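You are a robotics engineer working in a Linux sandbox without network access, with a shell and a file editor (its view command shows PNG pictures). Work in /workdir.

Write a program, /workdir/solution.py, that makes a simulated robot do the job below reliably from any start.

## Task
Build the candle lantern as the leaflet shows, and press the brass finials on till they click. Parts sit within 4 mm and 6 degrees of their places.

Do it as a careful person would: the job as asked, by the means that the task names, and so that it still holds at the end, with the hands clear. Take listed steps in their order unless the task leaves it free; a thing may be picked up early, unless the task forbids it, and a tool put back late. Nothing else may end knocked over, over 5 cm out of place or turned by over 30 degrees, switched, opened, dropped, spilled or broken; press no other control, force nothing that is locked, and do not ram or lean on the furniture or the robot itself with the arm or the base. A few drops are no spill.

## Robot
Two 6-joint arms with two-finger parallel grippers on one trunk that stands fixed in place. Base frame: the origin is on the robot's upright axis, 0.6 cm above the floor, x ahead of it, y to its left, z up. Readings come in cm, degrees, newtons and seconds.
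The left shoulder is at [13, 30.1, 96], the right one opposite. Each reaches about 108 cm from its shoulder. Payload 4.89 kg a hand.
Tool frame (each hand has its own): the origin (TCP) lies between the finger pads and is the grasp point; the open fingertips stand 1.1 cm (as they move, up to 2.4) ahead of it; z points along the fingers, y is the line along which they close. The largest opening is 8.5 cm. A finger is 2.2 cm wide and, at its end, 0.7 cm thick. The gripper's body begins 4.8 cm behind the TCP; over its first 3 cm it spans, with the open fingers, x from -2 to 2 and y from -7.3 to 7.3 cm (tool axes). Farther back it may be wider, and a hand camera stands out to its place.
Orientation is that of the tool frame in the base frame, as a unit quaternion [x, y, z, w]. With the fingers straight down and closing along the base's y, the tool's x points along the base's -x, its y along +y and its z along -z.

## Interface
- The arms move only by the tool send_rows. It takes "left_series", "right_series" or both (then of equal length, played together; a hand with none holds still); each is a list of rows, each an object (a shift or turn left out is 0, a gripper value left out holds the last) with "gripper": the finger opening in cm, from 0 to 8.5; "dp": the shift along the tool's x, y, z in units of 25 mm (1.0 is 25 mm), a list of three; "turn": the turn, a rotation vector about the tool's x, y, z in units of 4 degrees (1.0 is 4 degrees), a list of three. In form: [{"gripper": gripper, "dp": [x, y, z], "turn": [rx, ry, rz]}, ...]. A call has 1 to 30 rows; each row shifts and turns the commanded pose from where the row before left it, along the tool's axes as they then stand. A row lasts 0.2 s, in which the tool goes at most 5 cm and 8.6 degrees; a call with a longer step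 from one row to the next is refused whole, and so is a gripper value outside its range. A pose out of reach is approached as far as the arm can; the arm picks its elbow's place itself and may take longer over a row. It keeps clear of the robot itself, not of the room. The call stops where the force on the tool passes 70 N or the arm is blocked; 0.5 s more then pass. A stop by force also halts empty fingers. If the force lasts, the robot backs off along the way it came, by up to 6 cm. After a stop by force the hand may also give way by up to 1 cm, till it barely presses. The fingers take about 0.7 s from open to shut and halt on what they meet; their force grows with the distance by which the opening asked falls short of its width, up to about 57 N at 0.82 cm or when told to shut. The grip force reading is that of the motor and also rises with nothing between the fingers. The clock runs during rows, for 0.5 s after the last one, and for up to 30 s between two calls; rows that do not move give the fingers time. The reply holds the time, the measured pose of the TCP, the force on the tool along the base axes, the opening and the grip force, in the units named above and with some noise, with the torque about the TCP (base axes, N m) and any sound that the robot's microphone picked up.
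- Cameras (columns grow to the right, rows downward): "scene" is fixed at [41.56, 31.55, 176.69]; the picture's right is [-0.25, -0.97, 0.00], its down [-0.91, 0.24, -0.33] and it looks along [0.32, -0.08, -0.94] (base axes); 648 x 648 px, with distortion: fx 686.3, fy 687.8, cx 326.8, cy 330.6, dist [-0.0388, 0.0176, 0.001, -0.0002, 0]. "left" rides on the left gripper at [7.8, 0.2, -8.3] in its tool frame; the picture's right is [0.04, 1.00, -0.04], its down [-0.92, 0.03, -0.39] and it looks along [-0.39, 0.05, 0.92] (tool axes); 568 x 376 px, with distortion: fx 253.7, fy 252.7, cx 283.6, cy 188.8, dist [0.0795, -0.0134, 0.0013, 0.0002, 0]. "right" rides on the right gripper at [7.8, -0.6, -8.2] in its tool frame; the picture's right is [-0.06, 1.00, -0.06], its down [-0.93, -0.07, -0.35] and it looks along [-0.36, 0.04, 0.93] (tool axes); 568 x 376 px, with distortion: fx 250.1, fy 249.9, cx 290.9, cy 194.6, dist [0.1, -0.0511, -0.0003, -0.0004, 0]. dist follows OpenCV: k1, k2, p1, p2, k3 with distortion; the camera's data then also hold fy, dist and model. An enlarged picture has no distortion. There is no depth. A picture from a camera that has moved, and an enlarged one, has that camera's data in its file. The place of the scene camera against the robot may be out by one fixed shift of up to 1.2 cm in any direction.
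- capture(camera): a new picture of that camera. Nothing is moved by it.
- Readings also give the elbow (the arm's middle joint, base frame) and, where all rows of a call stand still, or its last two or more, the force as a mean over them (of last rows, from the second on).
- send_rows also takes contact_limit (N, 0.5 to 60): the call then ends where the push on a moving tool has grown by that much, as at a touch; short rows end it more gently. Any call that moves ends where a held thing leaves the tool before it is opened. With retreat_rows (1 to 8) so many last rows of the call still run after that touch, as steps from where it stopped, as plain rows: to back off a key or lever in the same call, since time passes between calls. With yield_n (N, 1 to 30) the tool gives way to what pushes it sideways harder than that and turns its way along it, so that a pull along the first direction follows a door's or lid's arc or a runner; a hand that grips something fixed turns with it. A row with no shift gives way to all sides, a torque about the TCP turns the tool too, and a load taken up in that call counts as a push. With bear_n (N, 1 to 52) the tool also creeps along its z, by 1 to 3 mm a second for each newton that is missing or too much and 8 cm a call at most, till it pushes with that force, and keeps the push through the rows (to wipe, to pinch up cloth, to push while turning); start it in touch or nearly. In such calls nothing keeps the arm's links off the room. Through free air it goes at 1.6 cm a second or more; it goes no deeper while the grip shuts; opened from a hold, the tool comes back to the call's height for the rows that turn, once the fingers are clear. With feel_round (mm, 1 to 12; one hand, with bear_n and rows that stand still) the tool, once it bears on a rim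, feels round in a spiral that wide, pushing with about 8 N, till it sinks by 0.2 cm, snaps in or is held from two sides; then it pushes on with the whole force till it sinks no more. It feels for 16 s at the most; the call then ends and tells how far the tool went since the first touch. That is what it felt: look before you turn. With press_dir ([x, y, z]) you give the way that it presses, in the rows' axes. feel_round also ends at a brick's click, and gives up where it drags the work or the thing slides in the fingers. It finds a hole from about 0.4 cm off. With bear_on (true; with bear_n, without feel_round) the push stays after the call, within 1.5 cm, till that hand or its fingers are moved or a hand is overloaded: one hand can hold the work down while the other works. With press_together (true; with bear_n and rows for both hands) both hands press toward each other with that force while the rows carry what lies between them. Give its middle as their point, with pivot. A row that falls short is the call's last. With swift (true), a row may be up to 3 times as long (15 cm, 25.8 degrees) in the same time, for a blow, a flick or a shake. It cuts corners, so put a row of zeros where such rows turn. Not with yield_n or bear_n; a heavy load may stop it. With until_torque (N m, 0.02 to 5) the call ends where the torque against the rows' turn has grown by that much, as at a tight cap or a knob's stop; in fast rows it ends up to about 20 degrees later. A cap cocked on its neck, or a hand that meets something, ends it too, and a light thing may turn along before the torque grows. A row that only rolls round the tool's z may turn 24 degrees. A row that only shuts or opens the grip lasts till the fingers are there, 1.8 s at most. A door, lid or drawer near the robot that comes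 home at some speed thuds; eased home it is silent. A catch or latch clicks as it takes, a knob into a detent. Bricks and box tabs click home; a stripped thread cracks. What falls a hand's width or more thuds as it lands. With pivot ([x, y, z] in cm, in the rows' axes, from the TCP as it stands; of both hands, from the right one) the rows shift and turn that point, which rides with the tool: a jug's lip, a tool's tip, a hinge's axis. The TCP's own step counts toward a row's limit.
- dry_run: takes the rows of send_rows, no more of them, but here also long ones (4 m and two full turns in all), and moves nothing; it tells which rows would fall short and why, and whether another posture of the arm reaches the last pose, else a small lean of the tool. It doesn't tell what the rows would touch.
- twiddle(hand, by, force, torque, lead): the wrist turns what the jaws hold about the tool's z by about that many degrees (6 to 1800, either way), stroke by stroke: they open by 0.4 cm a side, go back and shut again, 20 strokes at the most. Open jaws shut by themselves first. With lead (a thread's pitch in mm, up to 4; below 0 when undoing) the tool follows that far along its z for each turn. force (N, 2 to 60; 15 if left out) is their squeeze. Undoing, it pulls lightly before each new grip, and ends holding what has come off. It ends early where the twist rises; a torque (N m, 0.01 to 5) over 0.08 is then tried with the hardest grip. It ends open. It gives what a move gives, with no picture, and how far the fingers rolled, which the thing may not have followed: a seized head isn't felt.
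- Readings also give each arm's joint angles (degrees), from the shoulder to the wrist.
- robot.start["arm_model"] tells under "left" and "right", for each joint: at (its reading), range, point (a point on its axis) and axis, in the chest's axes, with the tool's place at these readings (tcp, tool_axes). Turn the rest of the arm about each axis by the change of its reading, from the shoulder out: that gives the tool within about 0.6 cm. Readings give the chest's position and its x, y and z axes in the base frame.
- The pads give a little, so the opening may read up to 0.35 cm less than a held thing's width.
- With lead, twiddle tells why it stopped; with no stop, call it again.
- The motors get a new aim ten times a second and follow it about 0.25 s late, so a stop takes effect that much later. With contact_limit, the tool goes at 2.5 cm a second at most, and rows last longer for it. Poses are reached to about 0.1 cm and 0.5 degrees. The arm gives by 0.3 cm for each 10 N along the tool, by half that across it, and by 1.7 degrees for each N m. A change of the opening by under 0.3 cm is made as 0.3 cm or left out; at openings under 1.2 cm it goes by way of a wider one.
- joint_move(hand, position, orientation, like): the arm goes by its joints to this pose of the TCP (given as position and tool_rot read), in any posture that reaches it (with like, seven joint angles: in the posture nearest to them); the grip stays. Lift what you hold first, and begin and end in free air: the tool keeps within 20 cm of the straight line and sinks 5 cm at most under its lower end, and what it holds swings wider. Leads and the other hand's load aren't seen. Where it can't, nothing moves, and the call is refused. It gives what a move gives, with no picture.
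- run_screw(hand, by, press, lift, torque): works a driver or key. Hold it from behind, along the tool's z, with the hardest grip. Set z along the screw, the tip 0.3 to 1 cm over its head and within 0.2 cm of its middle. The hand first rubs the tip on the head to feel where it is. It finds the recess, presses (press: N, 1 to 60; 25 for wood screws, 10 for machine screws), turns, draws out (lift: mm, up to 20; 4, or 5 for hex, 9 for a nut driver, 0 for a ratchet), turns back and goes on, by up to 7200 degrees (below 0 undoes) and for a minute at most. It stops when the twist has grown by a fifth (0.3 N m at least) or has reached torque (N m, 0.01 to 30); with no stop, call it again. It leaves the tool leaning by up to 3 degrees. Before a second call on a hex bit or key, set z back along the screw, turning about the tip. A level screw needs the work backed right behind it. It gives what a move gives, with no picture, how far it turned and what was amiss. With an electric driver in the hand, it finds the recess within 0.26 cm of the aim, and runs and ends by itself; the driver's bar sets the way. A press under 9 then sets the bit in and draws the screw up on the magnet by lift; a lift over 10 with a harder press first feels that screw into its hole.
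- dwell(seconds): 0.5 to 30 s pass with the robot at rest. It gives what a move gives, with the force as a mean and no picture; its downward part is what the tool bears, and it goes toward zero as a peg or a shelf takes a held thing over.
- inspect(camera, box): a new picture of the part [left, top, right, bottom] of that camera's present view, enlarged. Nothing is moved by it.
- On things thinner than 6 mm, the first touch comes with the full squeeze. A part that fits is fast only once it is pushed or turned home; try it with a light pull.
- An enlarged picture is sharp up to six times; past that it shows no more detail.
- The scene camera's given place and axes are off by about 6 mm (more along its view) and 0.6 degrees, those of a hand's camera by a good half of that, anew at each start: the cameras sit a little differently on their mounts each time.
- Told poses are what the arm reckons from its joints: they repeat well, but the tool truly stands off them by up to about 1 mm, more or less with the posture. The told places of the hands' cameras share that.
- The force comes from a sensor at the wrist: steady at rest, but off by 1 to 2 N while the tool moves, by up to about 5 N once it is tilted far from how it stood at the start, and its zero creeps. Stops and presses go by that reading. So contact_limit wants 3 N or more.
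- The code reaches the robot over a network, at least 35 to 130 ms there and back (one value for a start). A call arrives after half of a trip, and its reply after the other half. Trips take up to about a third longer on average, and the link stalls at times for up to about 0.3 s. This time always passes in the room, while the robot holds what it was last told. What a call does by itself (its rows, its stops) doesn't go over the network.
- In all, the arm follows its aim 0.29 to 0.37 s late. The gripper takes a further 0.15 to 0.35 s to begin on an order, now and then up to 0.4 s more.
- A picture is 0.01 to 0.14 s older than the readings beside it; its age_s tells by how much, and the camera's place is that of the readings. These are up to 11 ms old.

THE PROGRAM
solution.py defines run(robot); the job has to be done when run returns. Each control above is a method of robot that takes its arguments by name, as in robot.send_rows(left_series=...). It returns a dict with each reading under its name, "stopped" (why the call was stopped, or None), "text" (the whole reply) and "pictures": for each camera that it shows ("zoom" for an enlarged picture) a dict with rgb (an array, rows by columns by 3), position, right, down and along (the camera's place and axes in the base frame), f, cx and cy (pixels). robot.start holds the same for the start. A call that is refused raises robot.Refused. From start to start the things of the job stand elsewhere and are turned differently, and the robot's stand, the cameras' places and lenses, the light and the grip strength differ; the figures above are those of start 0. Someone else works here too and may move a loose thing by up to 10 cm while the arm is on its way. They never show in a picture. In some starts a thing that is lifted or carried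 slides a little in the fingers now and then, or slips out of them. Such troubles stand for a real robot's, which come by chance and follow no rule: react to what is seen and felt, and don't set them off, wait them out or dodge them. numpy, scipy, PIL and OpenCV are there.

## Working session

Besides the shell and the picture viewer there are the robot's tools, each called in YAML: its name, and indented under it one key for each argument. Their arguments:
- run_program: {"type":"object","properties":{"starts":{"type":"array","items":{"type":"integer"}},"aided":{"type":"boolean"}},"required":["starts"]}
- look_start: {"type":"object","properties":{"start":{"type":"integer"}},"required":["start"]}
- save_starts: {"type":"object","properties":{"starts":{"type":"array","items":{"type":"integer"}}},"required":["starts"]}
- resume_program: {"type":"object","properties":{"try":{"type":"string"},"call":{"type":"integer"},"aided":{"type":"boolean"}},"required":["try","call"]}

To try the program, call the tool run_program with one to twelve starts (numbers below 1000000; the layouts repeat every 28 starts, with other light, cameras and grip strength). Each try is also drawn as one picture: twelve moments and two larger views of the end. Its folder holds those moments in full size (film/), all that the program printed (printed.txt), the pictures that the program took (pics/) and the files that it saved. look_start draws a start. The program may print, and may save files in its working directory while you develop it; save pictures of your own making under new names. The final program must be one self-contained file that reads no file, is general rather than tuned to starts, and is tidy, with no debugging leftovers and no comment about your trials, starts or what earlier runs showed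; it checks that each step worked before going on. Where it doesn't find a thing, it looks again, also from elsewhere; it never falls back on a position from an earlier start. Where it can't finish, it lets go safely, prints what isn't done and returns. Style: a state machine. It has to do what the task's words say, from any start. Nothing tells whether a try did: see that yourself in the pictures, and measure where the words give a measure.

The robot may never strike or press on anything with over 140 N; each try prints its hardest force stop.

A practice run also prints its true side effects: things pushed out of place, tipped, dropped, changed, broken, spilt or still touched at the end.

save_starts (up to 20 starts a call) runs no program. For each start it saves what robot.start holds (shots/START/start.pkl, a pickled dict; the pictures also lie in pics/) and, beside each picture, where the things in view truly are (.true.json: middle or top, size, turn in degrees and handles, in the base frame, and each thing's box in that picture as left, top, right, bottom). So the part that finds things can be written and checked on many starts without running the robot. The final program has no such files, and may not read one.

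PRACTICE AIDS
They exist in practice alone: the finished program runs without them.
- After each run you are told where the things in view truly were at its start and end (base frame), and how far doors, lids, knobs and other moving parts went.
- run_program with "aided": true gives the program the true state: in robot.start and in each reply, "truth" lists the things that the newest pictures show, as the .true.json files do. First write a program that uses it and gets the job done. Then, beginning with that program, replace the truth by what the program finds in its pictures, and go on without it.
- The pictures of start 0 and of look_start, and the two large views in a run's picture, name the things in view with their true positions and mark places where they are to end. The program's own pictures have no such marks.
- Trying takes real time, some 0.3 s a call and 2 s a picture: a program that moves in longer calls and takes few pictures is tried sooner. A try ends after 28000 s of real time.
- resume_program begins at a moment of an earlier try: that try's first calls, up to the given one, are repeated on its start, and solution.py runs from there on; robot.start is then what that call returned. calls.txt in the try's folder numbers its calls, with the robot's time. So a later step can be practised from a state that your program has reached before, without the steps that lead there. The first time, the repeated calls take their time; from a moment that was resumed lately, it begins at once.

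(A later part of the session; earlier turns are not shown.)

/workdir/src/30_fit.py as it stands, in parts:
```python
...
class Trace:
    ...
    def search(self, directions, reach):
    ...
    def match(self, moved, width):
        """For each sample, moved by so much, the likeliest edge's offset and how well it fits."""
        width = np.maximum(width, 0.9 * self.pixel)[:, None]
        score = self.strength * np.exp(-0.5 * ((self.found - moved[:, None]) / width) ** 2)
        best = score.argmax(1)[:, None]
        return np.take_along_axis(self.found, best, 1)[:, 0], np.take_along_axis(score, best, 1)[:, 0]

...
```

View /workdir/tmp/a.png

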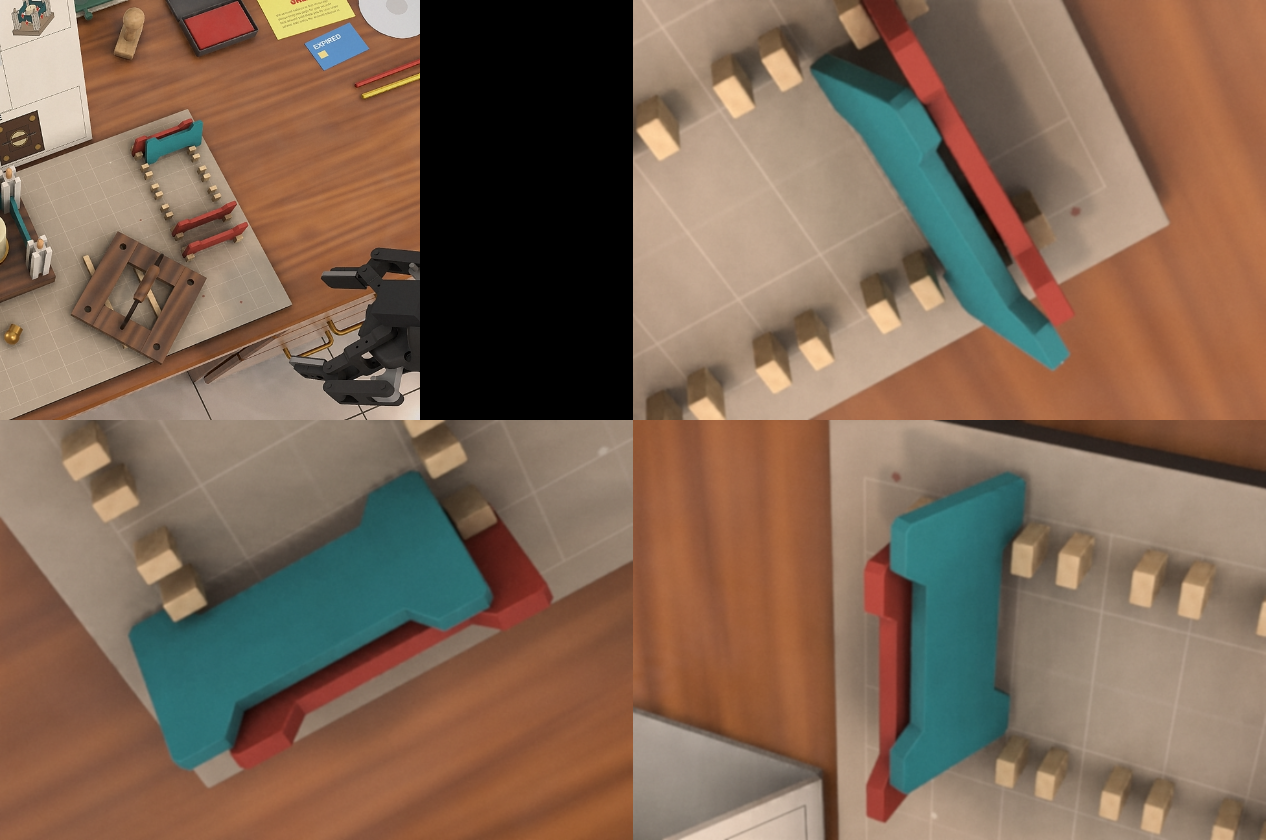

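```bash
cd /workdir && cat src/40_cell.py | sed -n 1,250p
```

```text
# ---------------------------------------------------------------- the workplace: looking and moving in it

@functools.cache
def link(length, radius, overhang):
    return Solid([(rod(-overhang * EZ, (length + overhang) * EZ, radius), "")], spacing=5)


@functools.cache
def probes(solid):
    """Points about 0.8 cm apart that stand for a solid in tests of clearance."""
    points = np.vstack([solid.edges[solid.edges[:, 12] > 0, :3], solid.skin[:, :3]])
    corners = solid.vertices[np.unique(np.rint(solid.vertices / 0.2), axis=0, return_index=True)[1]]
    return np.vstack([corners, points[np.unique(np.rint(points / 0.8), axis=0, return_index=True)[1]]])


def clearance(points, radii, things, within=1.5):
    """The least distance between some balls and some things, up to within."""
    least = within
    for thing in things:
        near = np.linalg.norm(points - thing.middle, axis=1) - radii < thing.solid.radius + least
        if near.any():
            size = np.broadcast_to(radii, len(points))[near]
            distances = thing.solid.distance(apply(inv(thing.T), points[near]), size + max(least, 0))
            least = min(least, (distances - size).min())
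    return float(least)


class Cell:
    """The robot, its cameras and what is known of the things around it."""

    LINK_RADII = (6.5, 6.5, 5.0, 5.5, 5.5)

    def __init__(self, robot):
        self.robot = robot
        self.arms = {name: Arm(robot, name) for name in HANDS}
        self.lenses = robot.start["pictures"]
        self.mounts = {name: inv(arm.at) @ camera_pose(self.lenses[name]) for name, arm in self.arms.items()}
        self.corrections = {name: np.eye(4) for name in self.lenses}
        self.mat_tints = {}
        self.onlookers = ()    # the cameras that were calibrated from afar
        self.random = np.random.default_rng(0)
        self.kit = Kit()
        self.mat = None        # frame on the mat, under the base as first found; x points to the leaflet
        self.ground = []       # the desk and the mat
        self.fields = []       # distances to the holders and to the clutter on the desk
        self.fixtures = []     # the leaflet and the posts' rack
        self.built = []        # the base and the parts that are in it
        self.loose = []        # the parts still to go in
        self.misgrips = []     # the tool poses at which the fingers lately failed to take a part

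    @property
    def base(self):
        return self.built[0]

    @property
    def table(self):
        return self.mat[2, 3]

    def things(self, but=None):
        return [t for t in self.fixtures + self.built + self.loose if t is not but]

    def other(self, arm):
        return self.arms["left" if arm.name == "right" else "right"]

    # -- the robot's own body

    def hand(self, arm):
        """The fingers as they stand, and what they hold."""
        held = [] if arm.load is None else [arm.load.at(arm.at @ arm.load.T)]
        return [Thing(fingers(round(min(arm.width, 8.5), 1)), arm.at, fuzz=0.08)] + held

    def body(self, arm):
        """The arm and its hand as they stand."""
        things = self.hand(arm) + [Thing(link(14, 4.6, 0), arm.at @ pose(-24.5 * EZ)),
                                   Thing(link(3, 2.6, 0), arm.at @ self.mounts[arm.name] @ pose(-4 * EZ))]
        joints = arm.kin.frames(arm.joints)[1]
        for a, b, radius in zip(joints, joints[1:], self.LINK_RADII):
            things.append(Thing(link(round(np.linalg.norm(b - a)), radius, 6), pose(a, turn_onto(EZ, b - a))))
        return things

    def balls(self, arm, T):
        """Balls that cover the arm and the hand camera, from the gripper's body back."""
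        points = [apply(T, [-13.5 * EZ, -17 * EZ, -20.5 * EZ, -26 * EZ, (5, 0, -11.3),
                            apply(self.mounts[arm.name], -1.5 * EZ)])]
        radii = [4.4, 4.6, 5.0, 5.5, 1.5, 2.7]
        joints = arm.kin.frames(arm.kin.joints(T))[1]
        for a, b, radius in zip(joints, joints[1:], self.LINK_RADII):
            points.append(np.linspace(a, b, math.ceil(np.linalg.norm(b - a) / 5) + 1))
            radii += [radius] * len(points[-1])
        return np.vstack(points), np.array(radii)

    def hand_room(self, T, width, things, within=1.5):
        """How far the fingers stay clear of the things and the fields at tool pose T."""
        hand = Thing(fingers(round(width, 1)), T)
        least = self.part_room(hand, things, within)
        near = [apply(t.T, probes(t.solid)) for t in things
                if t.kind in self.kit.solids and np.linalg.norm(t.middle - T[:3, 3]) < t.solid.radius + 9]
        return clearance(np.vstack(near), 0.0, [hand], least) if near else least

    def part_room(self, part, things, within=1.5):
        points = apply(part.T, probes(part.solid))
        return min([clearance(points, 0.0, things, within)] + [f.distance(points).min() for f in self.fields])

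    def arm_room(self, arm, T, things, within=1.5):
        """How far the arm and its camera stay clear of the things, the ground and the fields at tool pose T."""
        if not arm.kin.allows(arm.kin.joints(T)):
            return -np.inf
        centres, radii = self.balls(arm, T)
        return min([clearance(centres, radii + 0.3, things + self.ground, within)]
                   + [(f.distance(centres) - radii).min() for f in self.fields])

    def room(self, arm, T, width, things, load=None, within=1.5):
        """How far the arm, its fingers and its load (a thing in the tool frame) stay clear at tool pose T."""
        least = self.arm_room(arm, T, things, within)
        if least > -np.inf:
            least = self.hand_room(T, width, things + self.ground, least)
            if load is not None:
                least = self.part_room(load.at(T @ load.T), things + self.ground, least)
        return least

    def trespass(self, arm, T):
        """How far the arm, at tool poses T, reaches into the space beside the mat, where tall things may stand."""
        x, y, z = np.moveaxis(apply(inv(self.mat), arm.kin.outposts(T)), -1, 0)
        return (np.min([x - DESK[0][0], abs(y) - FLANK, TALLEST - z], axis=0).max(0) + max(self.LINK_RADII)).clip(0)

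    def bulk(self, arm, T, extra=3):
        """The arm with its tool at T, thicker than it is by so much."""
        joints = np.vstack([arm.kin.frames(arm.kin.joints(T))[1], T[:3, 3]])
        return [Thing(link(round(np.linalg.norm(b - a)), radius + extra, 5 + extra), pose(a, turn_onto(EZ, b - a)))
                for a, b, radius in zip(joints, joints[1:], self.LINK_RADII + (8.0,))]

    def obstacles(self, arm, extra=3):
        return self.things() + self.bulk(self.other(arm), self.other(arm).at, extra)

    # -- moving

    def route(self, arm, A, B, width, things, load=None, snug=0.2):
        """The rows of a free way from A to B: up, across and down. None if there is none."""
        def free(path, least):
            return all(self.room(arm, T, width, things, load, max(least, 0) + 0.1) >= least for T in path)

        tight = [min(self.room(arm, T, width, things, load) - 0.12, snug) for T in (A, B)]
        low, high = sorted((A[2, 3], B[2, 3]))
        heights = [max(low, self.table + 13)] + [max(high, self.table + 13) + rise for rise in (0, 3, 6, 10, 14, 19)]
        for (spare, pull), height in itertools.product(((2, 0), (2, 10), (1, 0), (1, 12), (1, 25)), heights):
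            up, down = (arm.climb(T, max(height - T[2, 3], 0)) for T in (A, B))
            if not free([up[-1], down[-1]], spare):
                continue
            across = arm.swing(up[-1], down[-1], pull)
            if (free(across[2::4], spare) and free(thinned([up[-1]] + across, 2.2), spare)
                    and free(up[1:], tight[0]) and free(down[1:], tight[1])):
                legs = (thinned(up, 2.5)[:len(up) - 1], across, thinned(down[::-1], 2.5)[:len(down) - 1])
                return [T for leg in legs for T in leg + leg[-1:]]
        return None

    def travel(self, arm, T, opening=8.5):
        """Takes the hand to pose T through free air; empty fingers go to the opening once they are clear."""
        for extra, snug in ((3, 0.2), (3, -0.05), (-1, -0.05)):
            path = self.route(arm, arm.aim, T, min(arm.width, opening), self.obstacles(arm, extra), arm.load, snug)
            if path:
                break
        else:
            raise Setback(f"the {arm.name} hand has no free way")
        clear = int(np.argmax([min(P[2, 3], self.table + 22) for P in path]))
        stopped = arm.follow(path + [T], None if arm.load else opening, clear)
        arm.aim = arm.at.copy()
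        if stopped:
            raise Setback(stopped)

    def vantage(self, arm, target, distance, direction=EZ, near=None):
        """A free tool pose whose camera sees the target from that far, as nearly as it can from that direction."""
        mount, options = self.mounts[arm.name], []
        outward = heading(target - arm.kin.origin)
        near = arm.joints if near is None else near
        for lean, side, roll in itertools.product((0, 12, 24, 36, 48), (0, -40, 40, -80, 80), range(-120, 121, 30)):
            R = tool_down(outward + roll, lean, outward + side)
            T = pose(target - R @ apply(mount, distance * EZ), R)
            q = arm.kin.joints(T)
            if arm.kin.allows(q, 6, 24) and (lean or not side):
                options.append((angle_between(-R @ mount[:3, 2], direction) + 0.06 * abs(q - near)[3:].sum(), T))
        for _, T in sorted(options, key=lambda option: option[0]):
            if self.room(arm, T, 8.5, self.things(), within=2.5) >= 2.5:
                return T
        return None

    def watch_poses(self, arm):
        """Where an idle hand can wait: before the desk's edge and to its own side, with the lantern in view."""
        mount, target = self.mounts[arm.name], self.mat[:3, 3] + 8 * EZ
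        for distance, aside in itertools.chain(itertools.product((54, 64, 76), (42, 32, 52)),
                                               itertools.product((76, 90, 100), (64, 52, 76))):
            toward = heading(self.mat[:3, 0]) - arm.kin.side * aside
            R = tool_down(toward, 55 + distance / 8 - angle_between(mount[:3, 2], EZ), toward)
            T = pose(target - R @ apply(mount, distance * EZ), R)
            if arm.kin.strain(T) < np.inf:
                yield T

    def park(self, arm, work=()):
        """Has a hand wait where it is out of the way of the other, which is going to the poses of its work."""
        other = self.other(arm)
        swept = [self.balls(other, T) for W in [other.at, *work]
                 for T in other.climb(W, max(self.table + 30 - W[2, 3], 0))[::4]]
        centres, radii = (np.concatenate(part) for part in zip(*swept))
        places = [T for T in self.watch_poses(arm) if clearance(centres, radii, self.bulk(arm, T), 3) >= 3]
        if not places:
            raise Setback(f"the {arm.name} hand has no place to wait")
        if all(gap(arm.at, T)[0] > 3 for T in places[:6]):
            self.travel(arm, places[0])

    def take_up(self, arm, work):
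        """Makes this the working arm."""
        self.park(self.other(arm), work)

    def go(self, arm, T, opening=8.5):
        self.take_up(arm, [T])
        self.travel(arm, T, opening)

    # -- looking

    def look(self, camera, points=None, margin=1.0):
        """An enlarged picture that holds the points with a margin, or all that the camera sees."""
        lens = self.lenses[camera]
        full = np.array(lens["rgb"].shape[1::-1], float)
        low, high = np.zeros(2), full
        if points is not None:
            T = self.arms[camera].at @ self.mounts[camera] if camera in self.arms else camera_pose(lens)
            p = apply(inv(T @ self.corrections[camera]), points)
            depth = np.maximum(p[:, 2:], 1.0)
            xy = np.vstack([(p[:, :2] - margin) / depth, (p[:, :2] + margin) / depth]).clip(-1.2, 1.2)
            pixels = (xy * lens["f"] + (lens["cx"], lens["cy"])).clip(0, full)
            size = full * np.clip((np.ptp(pixels, axis=0) / full).max(), 1 / 6, 1)
            low = ((pixels.min(0) + pixels.max(0) - size) / 2).clip(0, full - size)
            high = low + size
        reply = self.robot.inspect(camera=camera, box=np.rint([*low, *high]).astype(int).tolist())
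        view = View(reply["pictures"]["zoom"], camera, self.corrections[camera], self.mat_tints.get(camera))
        for arm in self.arms.values():
            view.screens += self.hand(arm) if arm.name == camera else self.body(arm)
        LOG.view(self, view)  #DEV
        return view

    def patch(self, x, y, height=8.0):
        """The corners of a space above the mat."""
        return apply(self.mat, block(x, y, (0, height)))


def outline(things):
    return np.vstack([apply(t.T, t.solid.vertices) for t in things])
```

```bash
cd /workdir && sed -n '/^def measure_mat/,$p' src/60_survey.py; sed -n '/^class Kit/,/^class Thing/p' src/10_shapes.py
```

```text
def measure_mat(survey):
    """The ranges of x and y over which the views show the mat's colour."""
    grid = np.stack(np.meshgrid(np.arange(-36, 24, 0.5), np.arange(-56, 56, 0.5), [0], indexing="ij"), -1)[:, :, 0]
    points = apply(survey.cell.mat, grid)
    votes = sum(sample((2 * view.colours["mat"] - 1) * (depths > 999), view.project(points))
                for view, depths in zip(survey.views, survey.depths))
    mat = ndimage.binary_opening(votes > 0.2, np.ones((2, 2)))
    patches, _ = ndimage.label(ndimage.binary_closing(mat, np.ones((1, 23))))
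    cells = grid[mat & (patches == np.bincount(patches[patches > 0]).argmax())]
    return np.percentile(cells[:, :2], (0.4, 99.6), axis=0).T


# ---------------------------------------------------------------- the leaflet

LEAFLET_SIZE, LEAFLET_LEAN = (42.0, 29.7), 30.0
TIER_PANELS = (((10.5, 19.5), (18.0, 25.0)), ((-19.5, -10.5), (9.0, 16.0)))  # steps 4 and 5, across and up the sheet


def find_leaflet(cell, views):
    """The sheet that leans behind the mat; x runs along its lower edge, y up its face. None if it is not seen."""
    width, height = LEAFLET_SIZE
    sheet = Solid([(block((-width / 2, width / 2), (0, height), (-0.2, 0)), "")], spacing=0.8)
    R, results = rot(EZ, -90) @ rot(EX, 90 - LEAFLET_LEAN), []
    for x, y in itertools.product((12, 16), (-4, 0, 4)):
        leaflet = Thing(sheet, cell.mat @ pose((x, y, 0.4 - MAT_THICKNESS), R), "leaflet")
        play = Play([leaflet], (2, 2, 0.4), (0, 1, 1), pose(leaflet.T[:3, 3], cell.mat[:3, :3]))
        fit([(leaflet, view) for view in views], [play], cell.built, (4, 1.5, 0.6, 0.3))
        support, count = edge_support(leaflet, views, cell.built)
        results.append((support * count / (count + 40), leaflet))
    support, leaflet = max(results, key=lambda result: result[0])
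    return leaflet if support > 0.45 else None


def read_tiers(leaflet, views):
    """The colours of the lower and the upper tier, from the slats that steps 4 and 5 add. None if unclear."""
    leads = []
    for across, up in TIER_PANELS:
        grid = np.stack(np.meshgrid(np.arange(*across, 0.1), np.arange(*up, 0.1), [0]), -1)[:, :, 0]
        total = 0.0
        for view in views:
            redness = tints(view.rgb)[..., 0] - view.mat_tint[0]
            marks = ((redness < -0.45) * 1.0 - (redness > 0.45)) * ~view.screened
            total += sample(marks.astype(np.float32), view.project(apply(leaflet.T, grid))).mean()
        leads.append(total)
    print("tiers", np.round(leads, 3))  #DEV
    if leads[0] * leads[1] >= 0 or abs(leads[0] - leads[1]) < 0.04:
        return None
    return ("teal", "red") if leads[0] > 0 else ("red", "teal")
class Kit:
    """The lantern's parts. Their proportions are fixed; their common scale is measured at the start.

    Origins: the base's is on its upper face, a post's on its shoulder, a slat's in its middle
    (x along it, y through it), and the others' under their feet. The top's handle runs along x.
    """

    SIZES = dict(pitch=5.055, base_half=6.985, base_height=2.3, socket=0.79, ring_out=2.825, ring_in=2.475,
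                 ring_height=0.8, post_half=1.172, post_height=8.93, core=0.7, groove=0.33, flare=0.19,
                 tenon=0.75, tenon_length=1.7, peg=0.385, peg_length=1.87, rack_height=2.1,
                 rack_long=5.6, rack_wide=5.27, slat_half=4.305,
                 slat_rise=2.19, slat_thick=0.285, waist=1.42, notch_in=2.34, notch_out=2.92, candle_radius=2.41,
                 candle_height=7.55, top_half=6.7, top_thick=0.92, window=3.51, hole=0.44, handle_height=6.32,
                 handle_radius=0.71, handle_half=2.53, stem=0.867, stem_height=0.93, head=1.0,
                 finial_height=2.465, bore=0.416)

    def __init__(self, scale=1.0):
        self.scale = scale
        for name, size in self.SIZES.items():
            setattr(self, name, size * scale)
        self.solids = dict(base=self.base(), post=self.post(), candle=self.candle(), teal=self.slat("teal"),
                           red=self.slat("red"), top=self.top(), finial=self.finial(), rack=self.rack())

    def rack(self):
        return Solid([(block((-self.rack_long, self.rack_long), (-self.rack_wide, self.rack_wide),
                             (0, self.rack_height)), "pine")], spacing=0.4)

    def base(self):
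        plate = np.vstack([square(self.base_half, 0), square(self.base_half, -self.base_height)])
        ring = turned([(self.ring_out, -0.1), (self.ring_out, self.ring_height)], 40)
        marks = [(square(self.socket, 0, a * self.pitch, b * self.pitch), EZ) for a, b in QUADRANTS]
        return Solid([(plate, "wood"), (ring, "brass")], marks + [(circle(self.ring_in, self.ring_height, 40), EZ)], 0.4)

    def post(self):
        half, top, tip, bevel = self.post_half, self.post_height, self.post_height + self.peg_length, self.flare
        rib = np.vstack([block((self.groove, half), (self.groove, half), (0, top - 2 * bevel)),
                         block((self.groove + bevel, half), (self.groove + bevel, half), (top,))])
        tenon = np.vstack([square(self.tenon, 0), square(self.tenon, 1.6 * bevel - self.tenon_length),
                           square(self.tenon - bevel, -self.tenon_length)])
        peg = turned([(self.peg, top - 0.1), (self.peg, tip - 1.3 * bevel), (self.peg - bevel, tip)], 16)
        body = [rib * (a, b, 1) for a, b in QUADRANTS] + [np.vstack([square(self.core, 0), square(self.core, top)])]
        return Solid([(piece, "grey") for piece in body] + [(tenon, "pine"), (peg, "pine")])

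    def slat(self, colour):
        half, rise, bevel, faces = self.slat_half, self.slat_rise, self.flare, (-self.slat_thick, self.slat_thick)
        ear = np.vstack([block((x,), faces, (-z, z)) for x, z in (
            (self.notch_in, self.waist), (self.notch_out, rise), (half - bevel, rise), (half, rise - bevel))])
        waist = block((-self.notch_out, self.notch_out), faces, (-self.waist, self.waist))
        return Solid([(ear, colour), (ear * (-1, 1, 1), colour), (waist, colour)], spacing=0.2)

    def candle(self):
        r, h = self.candle_radius, self.candle_height
        return Solid([(turned([(r - 0.13, 0), (r, 0.2), (r, h - 0.15), (r - 0.1, h)], 48), "wax")])

    def top(self):
        out, inner, z = self.top_half, self.window, (0, self.top_thick)
        rise, r, half, bend = self.handle_height, self.handle_radius, self.handle_half, 2.3 * self.scale
        arch = [(self.pitch, 0, 0.5)] + [(self.pitch - bend + bend * math.cos(a), 0, rise - bend + bend * math.sin(a))
                                         for a in np.linspace(0, math.pi / 2, 5)]
        side = [(block((-out, out), (inner, out), z), "wood"), (block((inner, out), (-inner - 1, inner + 1), z), "wood")]
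        side += [(rod(a, b, 0.28 * self.scale), "") for a, b in zip(arch, arch[1:])]
        grip = turned([(r - 0.15, -half), (r, 0.3 - half), (r, half - 0.3), (r - 0.15, half)], 16)[:, ::-1] + rise * EZ
        marks = [(circle(self.hole, self.top_thick, 16, a * self.pitch, b * self.pitch), EZ) for a, b in QUADRANTS]
        return Solid(side + [(points * (-1, -1, 1), colour) for points, colour in side] + [(grip, "wood")], marks, 0.4)

    def finial(self):
        r, h = self.head, self.finial_height
        stem = turned([(self.stem, 0), (self.stem, self.stem_height)], 20)
        head = turned([(self.stem, self.stem_height), (r, 0.54 * h), (r, 0.73 * h), (0.76 * r, 0.91 * h),
                       (0.4 * r, 0.985 * h), (0.1 * r, h)], 20)
        return Solid([(stem, "brass"), (head, "brass")], [(circle(self.bore, 0, 12), -EZ)], 0.15)


PAD_LENGTH, PAD_HALF, PAD_THICK = 3.75, 1.1, 0.7
PALM = 4.8


def fingertip(width):
    """How far the fingertips stand ahead of the TCP at this opening."""
    return 2.4 - 5.7 + math.sqrt(5.7 ** 2 - (width / 2 - 0.57) ** 2)


@functools.cache
def pads(width):
    """The finger pads, as the hand's own camera sees them."""
    tip, y = fingertip(width), (width / 2, width / 2 + PAD_THICK)
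    pad = np.vstack([block((-PAD_HALF, PAD_HALF), y, (tip - PAD_LENGTH,))]
                    + [block(np.array([-1, 1]) * (PAD_HALF - 0.5 + 0.5 * math.cos(a)), y, (tip - 0.5 + 0.5 * math.sin(a),))
                       for a in np.linspace(0, math.pi / 2, 4)])
    return Solid([(pad, ""), (pad * (1, -1, 1), "")], spacing=0.15)


@functools.cache
def fingers(width):
    """Pads, fingers, linkage, palm and plug at this opening, in the tool frame."""
    tip, y = fingertip(width), width / 2
    root, joint = tip - PAD_LENGTH, 5.7 + min(width, 4) * 0.2
    side = [block((-PAD_HALF, PAD_HALF), (y, y + PAD_THICK), (root, tip)),
            block((-0.75, 0.75), (y + 0.5, y + 1.35), (root - 0.5, tip - 0.65)),
            np.vstack([block((-1.95, 1.95), (y + 0.1, y + 1.35), (root - 0.2, root - 1.3)),
                       block((-1.95, 1.95), (0.6, 2.0), (-8.4,))]),
            np.vstack([block((-1.35, 1.35), (y + 1.2,), (root - 0.3,)),
                       block((-1.35, 1.35), (y + 3.1,), (root - 1.05,)),
                       block((-1.35, 1.35), (joint - 2, joint + 0.7), (tip - 8.8 - 0.15 * width, tip - 9.7 - 0.15 * width))])]
    palm = np.vstack([block((-1.6, 1.6), (-2.1, 2.1), (-PALM,)), block((-2, 2), (-4.2, 4.2), (-7.8,)),
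                      block((-3.4, 3.4), (-4.2, 4.2), (-10.5,))])
    plug = block((-5.8, -3.2), (-2, 2), (-12.5, -8.0))
    return Solid([(p * (1, s, 1), "") for p in side for s in (1, -1)] + [(palm, ""), (plug, "")], spacing=0.6)


class Thing:
```

```bash
cd /workdir && cat > tmp/x.py <<'E'
import glob,re
seen=set()
for f in sorted(glob.glob('runs/*/log.txt')):
    L=open(f).read().split('\n');kind=None
    pr=open(f.replace('log.txt','printed.txt')).read()
    for i,l in enumerate(L):
        m=re.match(r'\d+ \d+ move (\w+) (\w+)',l)
        if m: kind=m.group(2)
        if 'SETBACK' in l and 'slipped' in l:
            calls=[x for x in L[:i] if '   > ' in x][-2:]
            pos=[re.search(r'\[([^\]]*)\] w',c).group(1) for c in calls]
            row=re.search(r'row (\d+)',calls[-1])
            print(f.split('/')[1],l.split()[0],kind,pos,row and row.group(1),'INJ' if 'INJECT' in pr else '', 'BUILT' if 'is built' in pr else 'no')
E
python3 tmp/x.py; ls runs | wc -l
```

```text
016_start6 311 finial ['89.06, 16.14, 98.96', '69.83, 48.46, 109.26'] 14  no
018_start12 155 teal ['80.14, 40.71, 82.75', '80.13, 40.69, 84.48'] None  BUILT
018_start12 396 finial ['75.11, 12.86, 82.2', '66.56, -12.65, 93.88'] 22  BUILT
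018_start6 250 teal ['88.57, -5.44, 82.51', '88.43, -5.4, 95.1'] 6  BUILT
021_start9 301 red ['79.91, 38.83, 84.43', '79.92, 38.83, 94.59'] 5 INJ BUILT
022_start7 306 red ['65.41, 46.02, 83.36', '65.39, 45.99, 92.89'] 5 INJ no
022_start7 631 finial ['81.6, 49.2, 81.44', '81.61, 49.17, 92.99'] 6 INJ no
023_start30 354 red ['79.12, -27.93, 83.23', '82.38, -11.56, 98.76'] 17 INJ no
023_start30 632 finial ['72.74, 1.38, 81.09', '72.55, 0.33, 92.67'] 11 INJ no
024_start30 731 finial ['75.98, 5.16, 81.14', '77.3, 19.3, 95.46'] 16  BUILT
025_start32 68 post ['79.89, 46.97, 90.86', '87.67, 18.04, 103.0'] 14  BUILT
025_start35 175 teal ['88.19, 0.47, 84.16', '87.31, 0.71, 94.9'] 5  no
025_start44 217 red ['74.49, -21.45, 83.37', '74.51, -21.4, 94.9'] 6  no
76
```

```bash
cd /workdir && sed -n '/^class Field/,/^def slab/p' src/60_survey.py | head -130; cat tmp/fmc.py; sed -n '/def distance/,/^$/p' src/10_shapes.py
```

```text
class Field:
    """Distances to whatever the views show of some evidence, in a grid over the mat.

    A cell counts as filled if it stands on filled cells, shows the evidence, and no view sees through it.
    Beyond the flank, it needs no evidence.
    """

    def __init__(self, survey, evidence, space, step, least, flank=np.inf):
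        self.back, self.corner, self.step = inv(survey.cell.mat), np.array(space)[:, 0], step
        grid = np.stack(np.meshgrid(*(np.arange(a, b, step) for a, b in space), indexing="ij"), -1)
        points = apply(survey.cell.mat, grid).reshape(len(grid), -1, 3)
        shown, clear = np.zeros((2,) + points.shape[:2], int)
        for view, depths, mask in zip(survey.views, survey.depths, evidence):
            pixels, depth = view.project(points), (points - view.T[:3, 3]) @ view.T[:3, 2]
            seen = (depth > 3) & (depth < sample(cv2.erode(depths, np.ones((5, 5))), pixels, how=cv2.INTER_NEAREST))
            shown += seen & (sample(mask, pixels) > 0)
            clear += seen & (sample(cv2.dilate(mask, np.ones((3, 3))), pixels) == 0)
        shown, clear = shown.reshape(grid.shape[:3]), clear.reshape(grid.shape[:3])
        filled = ((shown > 0) | (abs(grid[..., 1]) > flank)) & (3 * clear <= shown)
        filled = ndimage.binary_opening(filled, np.ones((least, least, 1)))
        filled &= np.logical_and.accumulate(filled | (shown + clear == 0), axis=2)
        filled = np.pad(np.logical_or.accumulate(filled[..., ::-1], axis=2)[..., ::-1], ((0, 0), (0, 0), (0, 12)))
        self.filled = filled  #DEV
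        self.distances = ndimage.distance_transform_edt(~filled, step) - step / 2 if filled.any() else filled + 9.0

    def distance(self, points):
        cells = (apply(self.back, points) - self.corner) / self.step
        cells[:, 2] = cells[:, 2].clip(0)
        return ndimage.map_coordinates(self.distances, cells.T, order=1, cval=9.0)


def map_surroundings(survey, flank):
    """Fields for the small pine holders on the mat and for other things that stand near it."""
    holders, clutter = [], []
    for view, depths, claims in zip(survey.views, survey.depths, survey.claims):
        shown, bare = view.colours, cv2.erode(depths, np.ones((5, 5))) > 999
        size = view.f * max(-view.T[2, 2], 0.3) / (view.T[2, 3] - survey.cell.table)
        brown, shade = shown["desk"] + shown["wood"], tints(cv2.blur(view.rgb, (5, 5)))[..., 2]
        ground = brown * (shade > np.median(shade[shown["desk"] >= 0.6 * shown["desk"].max()]) - 0.3)
        for window, depth, _ in view.draw(survey.cell.ground[-1]):
            np.copyto(ground[window], (brown + shown["mat"] + shown["pine"])[window], where=np.isfinite(depth))
        for masks, mask, least in ((holders, bare & (shown["pine"] + shown["brass"] > 0.5), 0.25),
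                                   (clutter, ground < 0.4, 1.6)):
            disc = cv2.getStructuringElement(cv2.MORPH_ELLIPSE, (round(least * size) | 1,) * 2)
            mask = cv2.morphologyEx((mask & (claims < 0.3)).astype(np.uint8), cv2.MORPH_OPEN, disc)
            masks.append(cv2.morphologyEx(mask, cv2.MORPH_CLOSE, disc))
    return [Field(survey, holders, ((-23, 10), (-37, 37), (0.3, 1.4)), 0.2, 1),
            Field(survey, clutter, ((-22, 30), (-76, 76), (0.6, TALLEST)), 0.8, 3, flank)]


def measure_mat(survey):
    """The ranges of x and y over which the views show the mat's colour."""
    grid = np.stack(np.meshgrid(np.arange(-36, 24, 0.5), np.arange(-56, 56, 0.5), [0], indexing="ij"), -1)[:, :, 0]
    points = apply(survey.cell.mat, grid)
    votes = sum(sample((2 * view.colours["mat"] - 1) * (depths > 999), view.project(points))
                for view, depths in zip(survey.views, survey.depths))
    mat = ndimage.binary_opening(votes > 0.2, np.ones((2, 2)))
    patches, _ = ndimage.label(ndimage.binary_closing(mat, np.ones((1, 23))))
    cells = grid[mat & (patches == np.bincount(patches[patches > 0]).argmax())]
    return np.percentile(cells[:, :2], (0.4, 99.6), axis=0).T


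# ---------------------------------------------------------------- the leaflet

LEAFLET_SIZE, LEAFLET_LEAN = (42.0, 29.7), 30.0
TIER_PANELS = (((10.5, 19.5), (18.0, 25.0)), ((-19.5, -10.5), (9.0, 16.0)))  # steps 4 and 5, across and up the sheet


def find_leaflet(cell, views):
    """The sheet that leans behind the mat; x runs along its lower edge, y up its face. None if it is not seen."""
    width, height = LEAFLET_SIZE
    sheet = Solid([(block((-width / 2, width / 2), (0, height), (-0.2, 0)), "")], spacing=0.8)
    R, results = rot(EZ, -90) @ rot(EX, 90 - LEAFLET_LEAN), []
    for x, y in itertools.product((12, 16), (-4, 0, 4)):
        leaflet = Thing(sheet, cell.mat @ pose((x, y, 0.4 - MAT_THICKNESS), R), "leaflet")
        play = Play([leaflet], (2, 2, 0.4), (0, 1, 1), pose(leaflet.T[:3, 3], cell.mat[:3, :3]))
        fit([(leaflet, view) for view in views], [play], cell.built, (4, 1.5, 0.6, 0.3))
        support, count = edge_support(leaflet, views, cell.built)
        results.append((support * count / (count + 40), leaflet))
    support, leaflet = max(results, key=lambda result: result[0])
    return leaflet if support > 0.45 else None


def read_tiers(leaflet, views):
    """The colours of the lower and the upper tier, from the slats that steps 4 and 5 add. None if unclear."""
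    leads = []
    for across, up in TIER_PANELS:
        grid = np.stack(np.meshgrid(np.arange(*across, 0.1), np.arange(*up, 0.1), [0]), -1)[:, :, 0]
        total = 0.0
        for view in views:
            redness = tints(view.rgb)[..., 0] - view.mat_tint[0]
            marks = ((redness < -0.45) * 1.0 - (redness > 0.45)) * ~view.screened
            total += sample(marks.astype(np.float32), view.project(apply(leaflet.T, grid))).mean()
        leads.append(total)
    print("tiers", np.round(leads, 3))  #DEV
    if leads[0] * leads[1] >= 0 or abs(leads[0] - leads[1]) < 0.04:
        return None
    return ("teal", "red") if leads[0] > 0 else ("red", "teal")
from dev import *
# coverage of poses against the base's sides
r=Run(30);c=r.cell(734);k=c.kit;built=c.built
allsteps=leaflet_steps(c.kit,('teal','red'))
def test(tag,p):
    steps=allsteps[len(c.built)-1:]
    for n in range(3):
        t0=time.time();P=Planner(c,p.kind,[spot_of(c,p)],[seat_of(c.base.T,steps[0])]);m=P.first_move();t1=time.time()
        if m: print(tag,n,'way',len(P.way),flush=True);return
        s=nudge_stroke(c,p)
        print(tag,n,'nudge',s and (s[0].name,round(angle_between(s[1][:3,2],-EZ)),(inv(c.base.T)[:3,:3]@(s[2]-s[1])[:3,3]).round(1)),round(t1-t0,1),round(time.time()-t1,1),flush=True)
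        if not s: return
        d=(s[2]-s[1])[:3,3];p.T=shifted(p.T,d-0.8*unit(d))
test('orig',c.loose[0])
for kind,nb,cases in (('finial',len(built),[(180,0,95),(180,45,95),(180,90,95),(180,150,95),(90,25,95),(90,90,95),(0,0,95),(0,90,95)]),('post',3,[(180,90,90),(90,80,90),(0,90,90),(180,20,90)]),('teal',7,[(180,90,90),(180,0,90),(90,90,90),(0,90,90),(180,45,90)]),('candle',5,[(180,90,90),(90,90,90),(0,90,90)])):
  c.built=built[:nb]
  for side,yaw,tilt in cases:
    p=Thing(k.solids[kind],np.eye(4),kind);c.loose=[p]
    R=rot(EZ,180+yaw)@rot(EX if kind=='teal' else EY,tilt);v=p.solid.vertices@R.T
    T=pose((k.base_half+0.02-v[:,0].min(),-1.5-(R@p.solid.centre)[1],-k.base_height-v[:,2].min()),R)
    p.T=c.base.T@pose(R=rot(EZ,side))@T;p.T[2,3]=c.table-v[:,2].min()
    test((kind,side,yaw,tilt),p)
    def distance(self, points, within):
        """A lower bound on each point's distance, good up to its given range."""
        result = np.full(len(points), np.inf)
        near = np.linalg.norm(points[:, None] - self.centres, axis=2) - self.radii < np.reshape(within, (-1, 1))
        for k in np.flatnonzero(near.any(0)):
            rows, planes = near[:, k], self.planes[k]
            result[rows] = np.minimum(result[rows], (points[rows] @ planes[:, :3].T + planes[:, 3]).max(1))
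        return result
```

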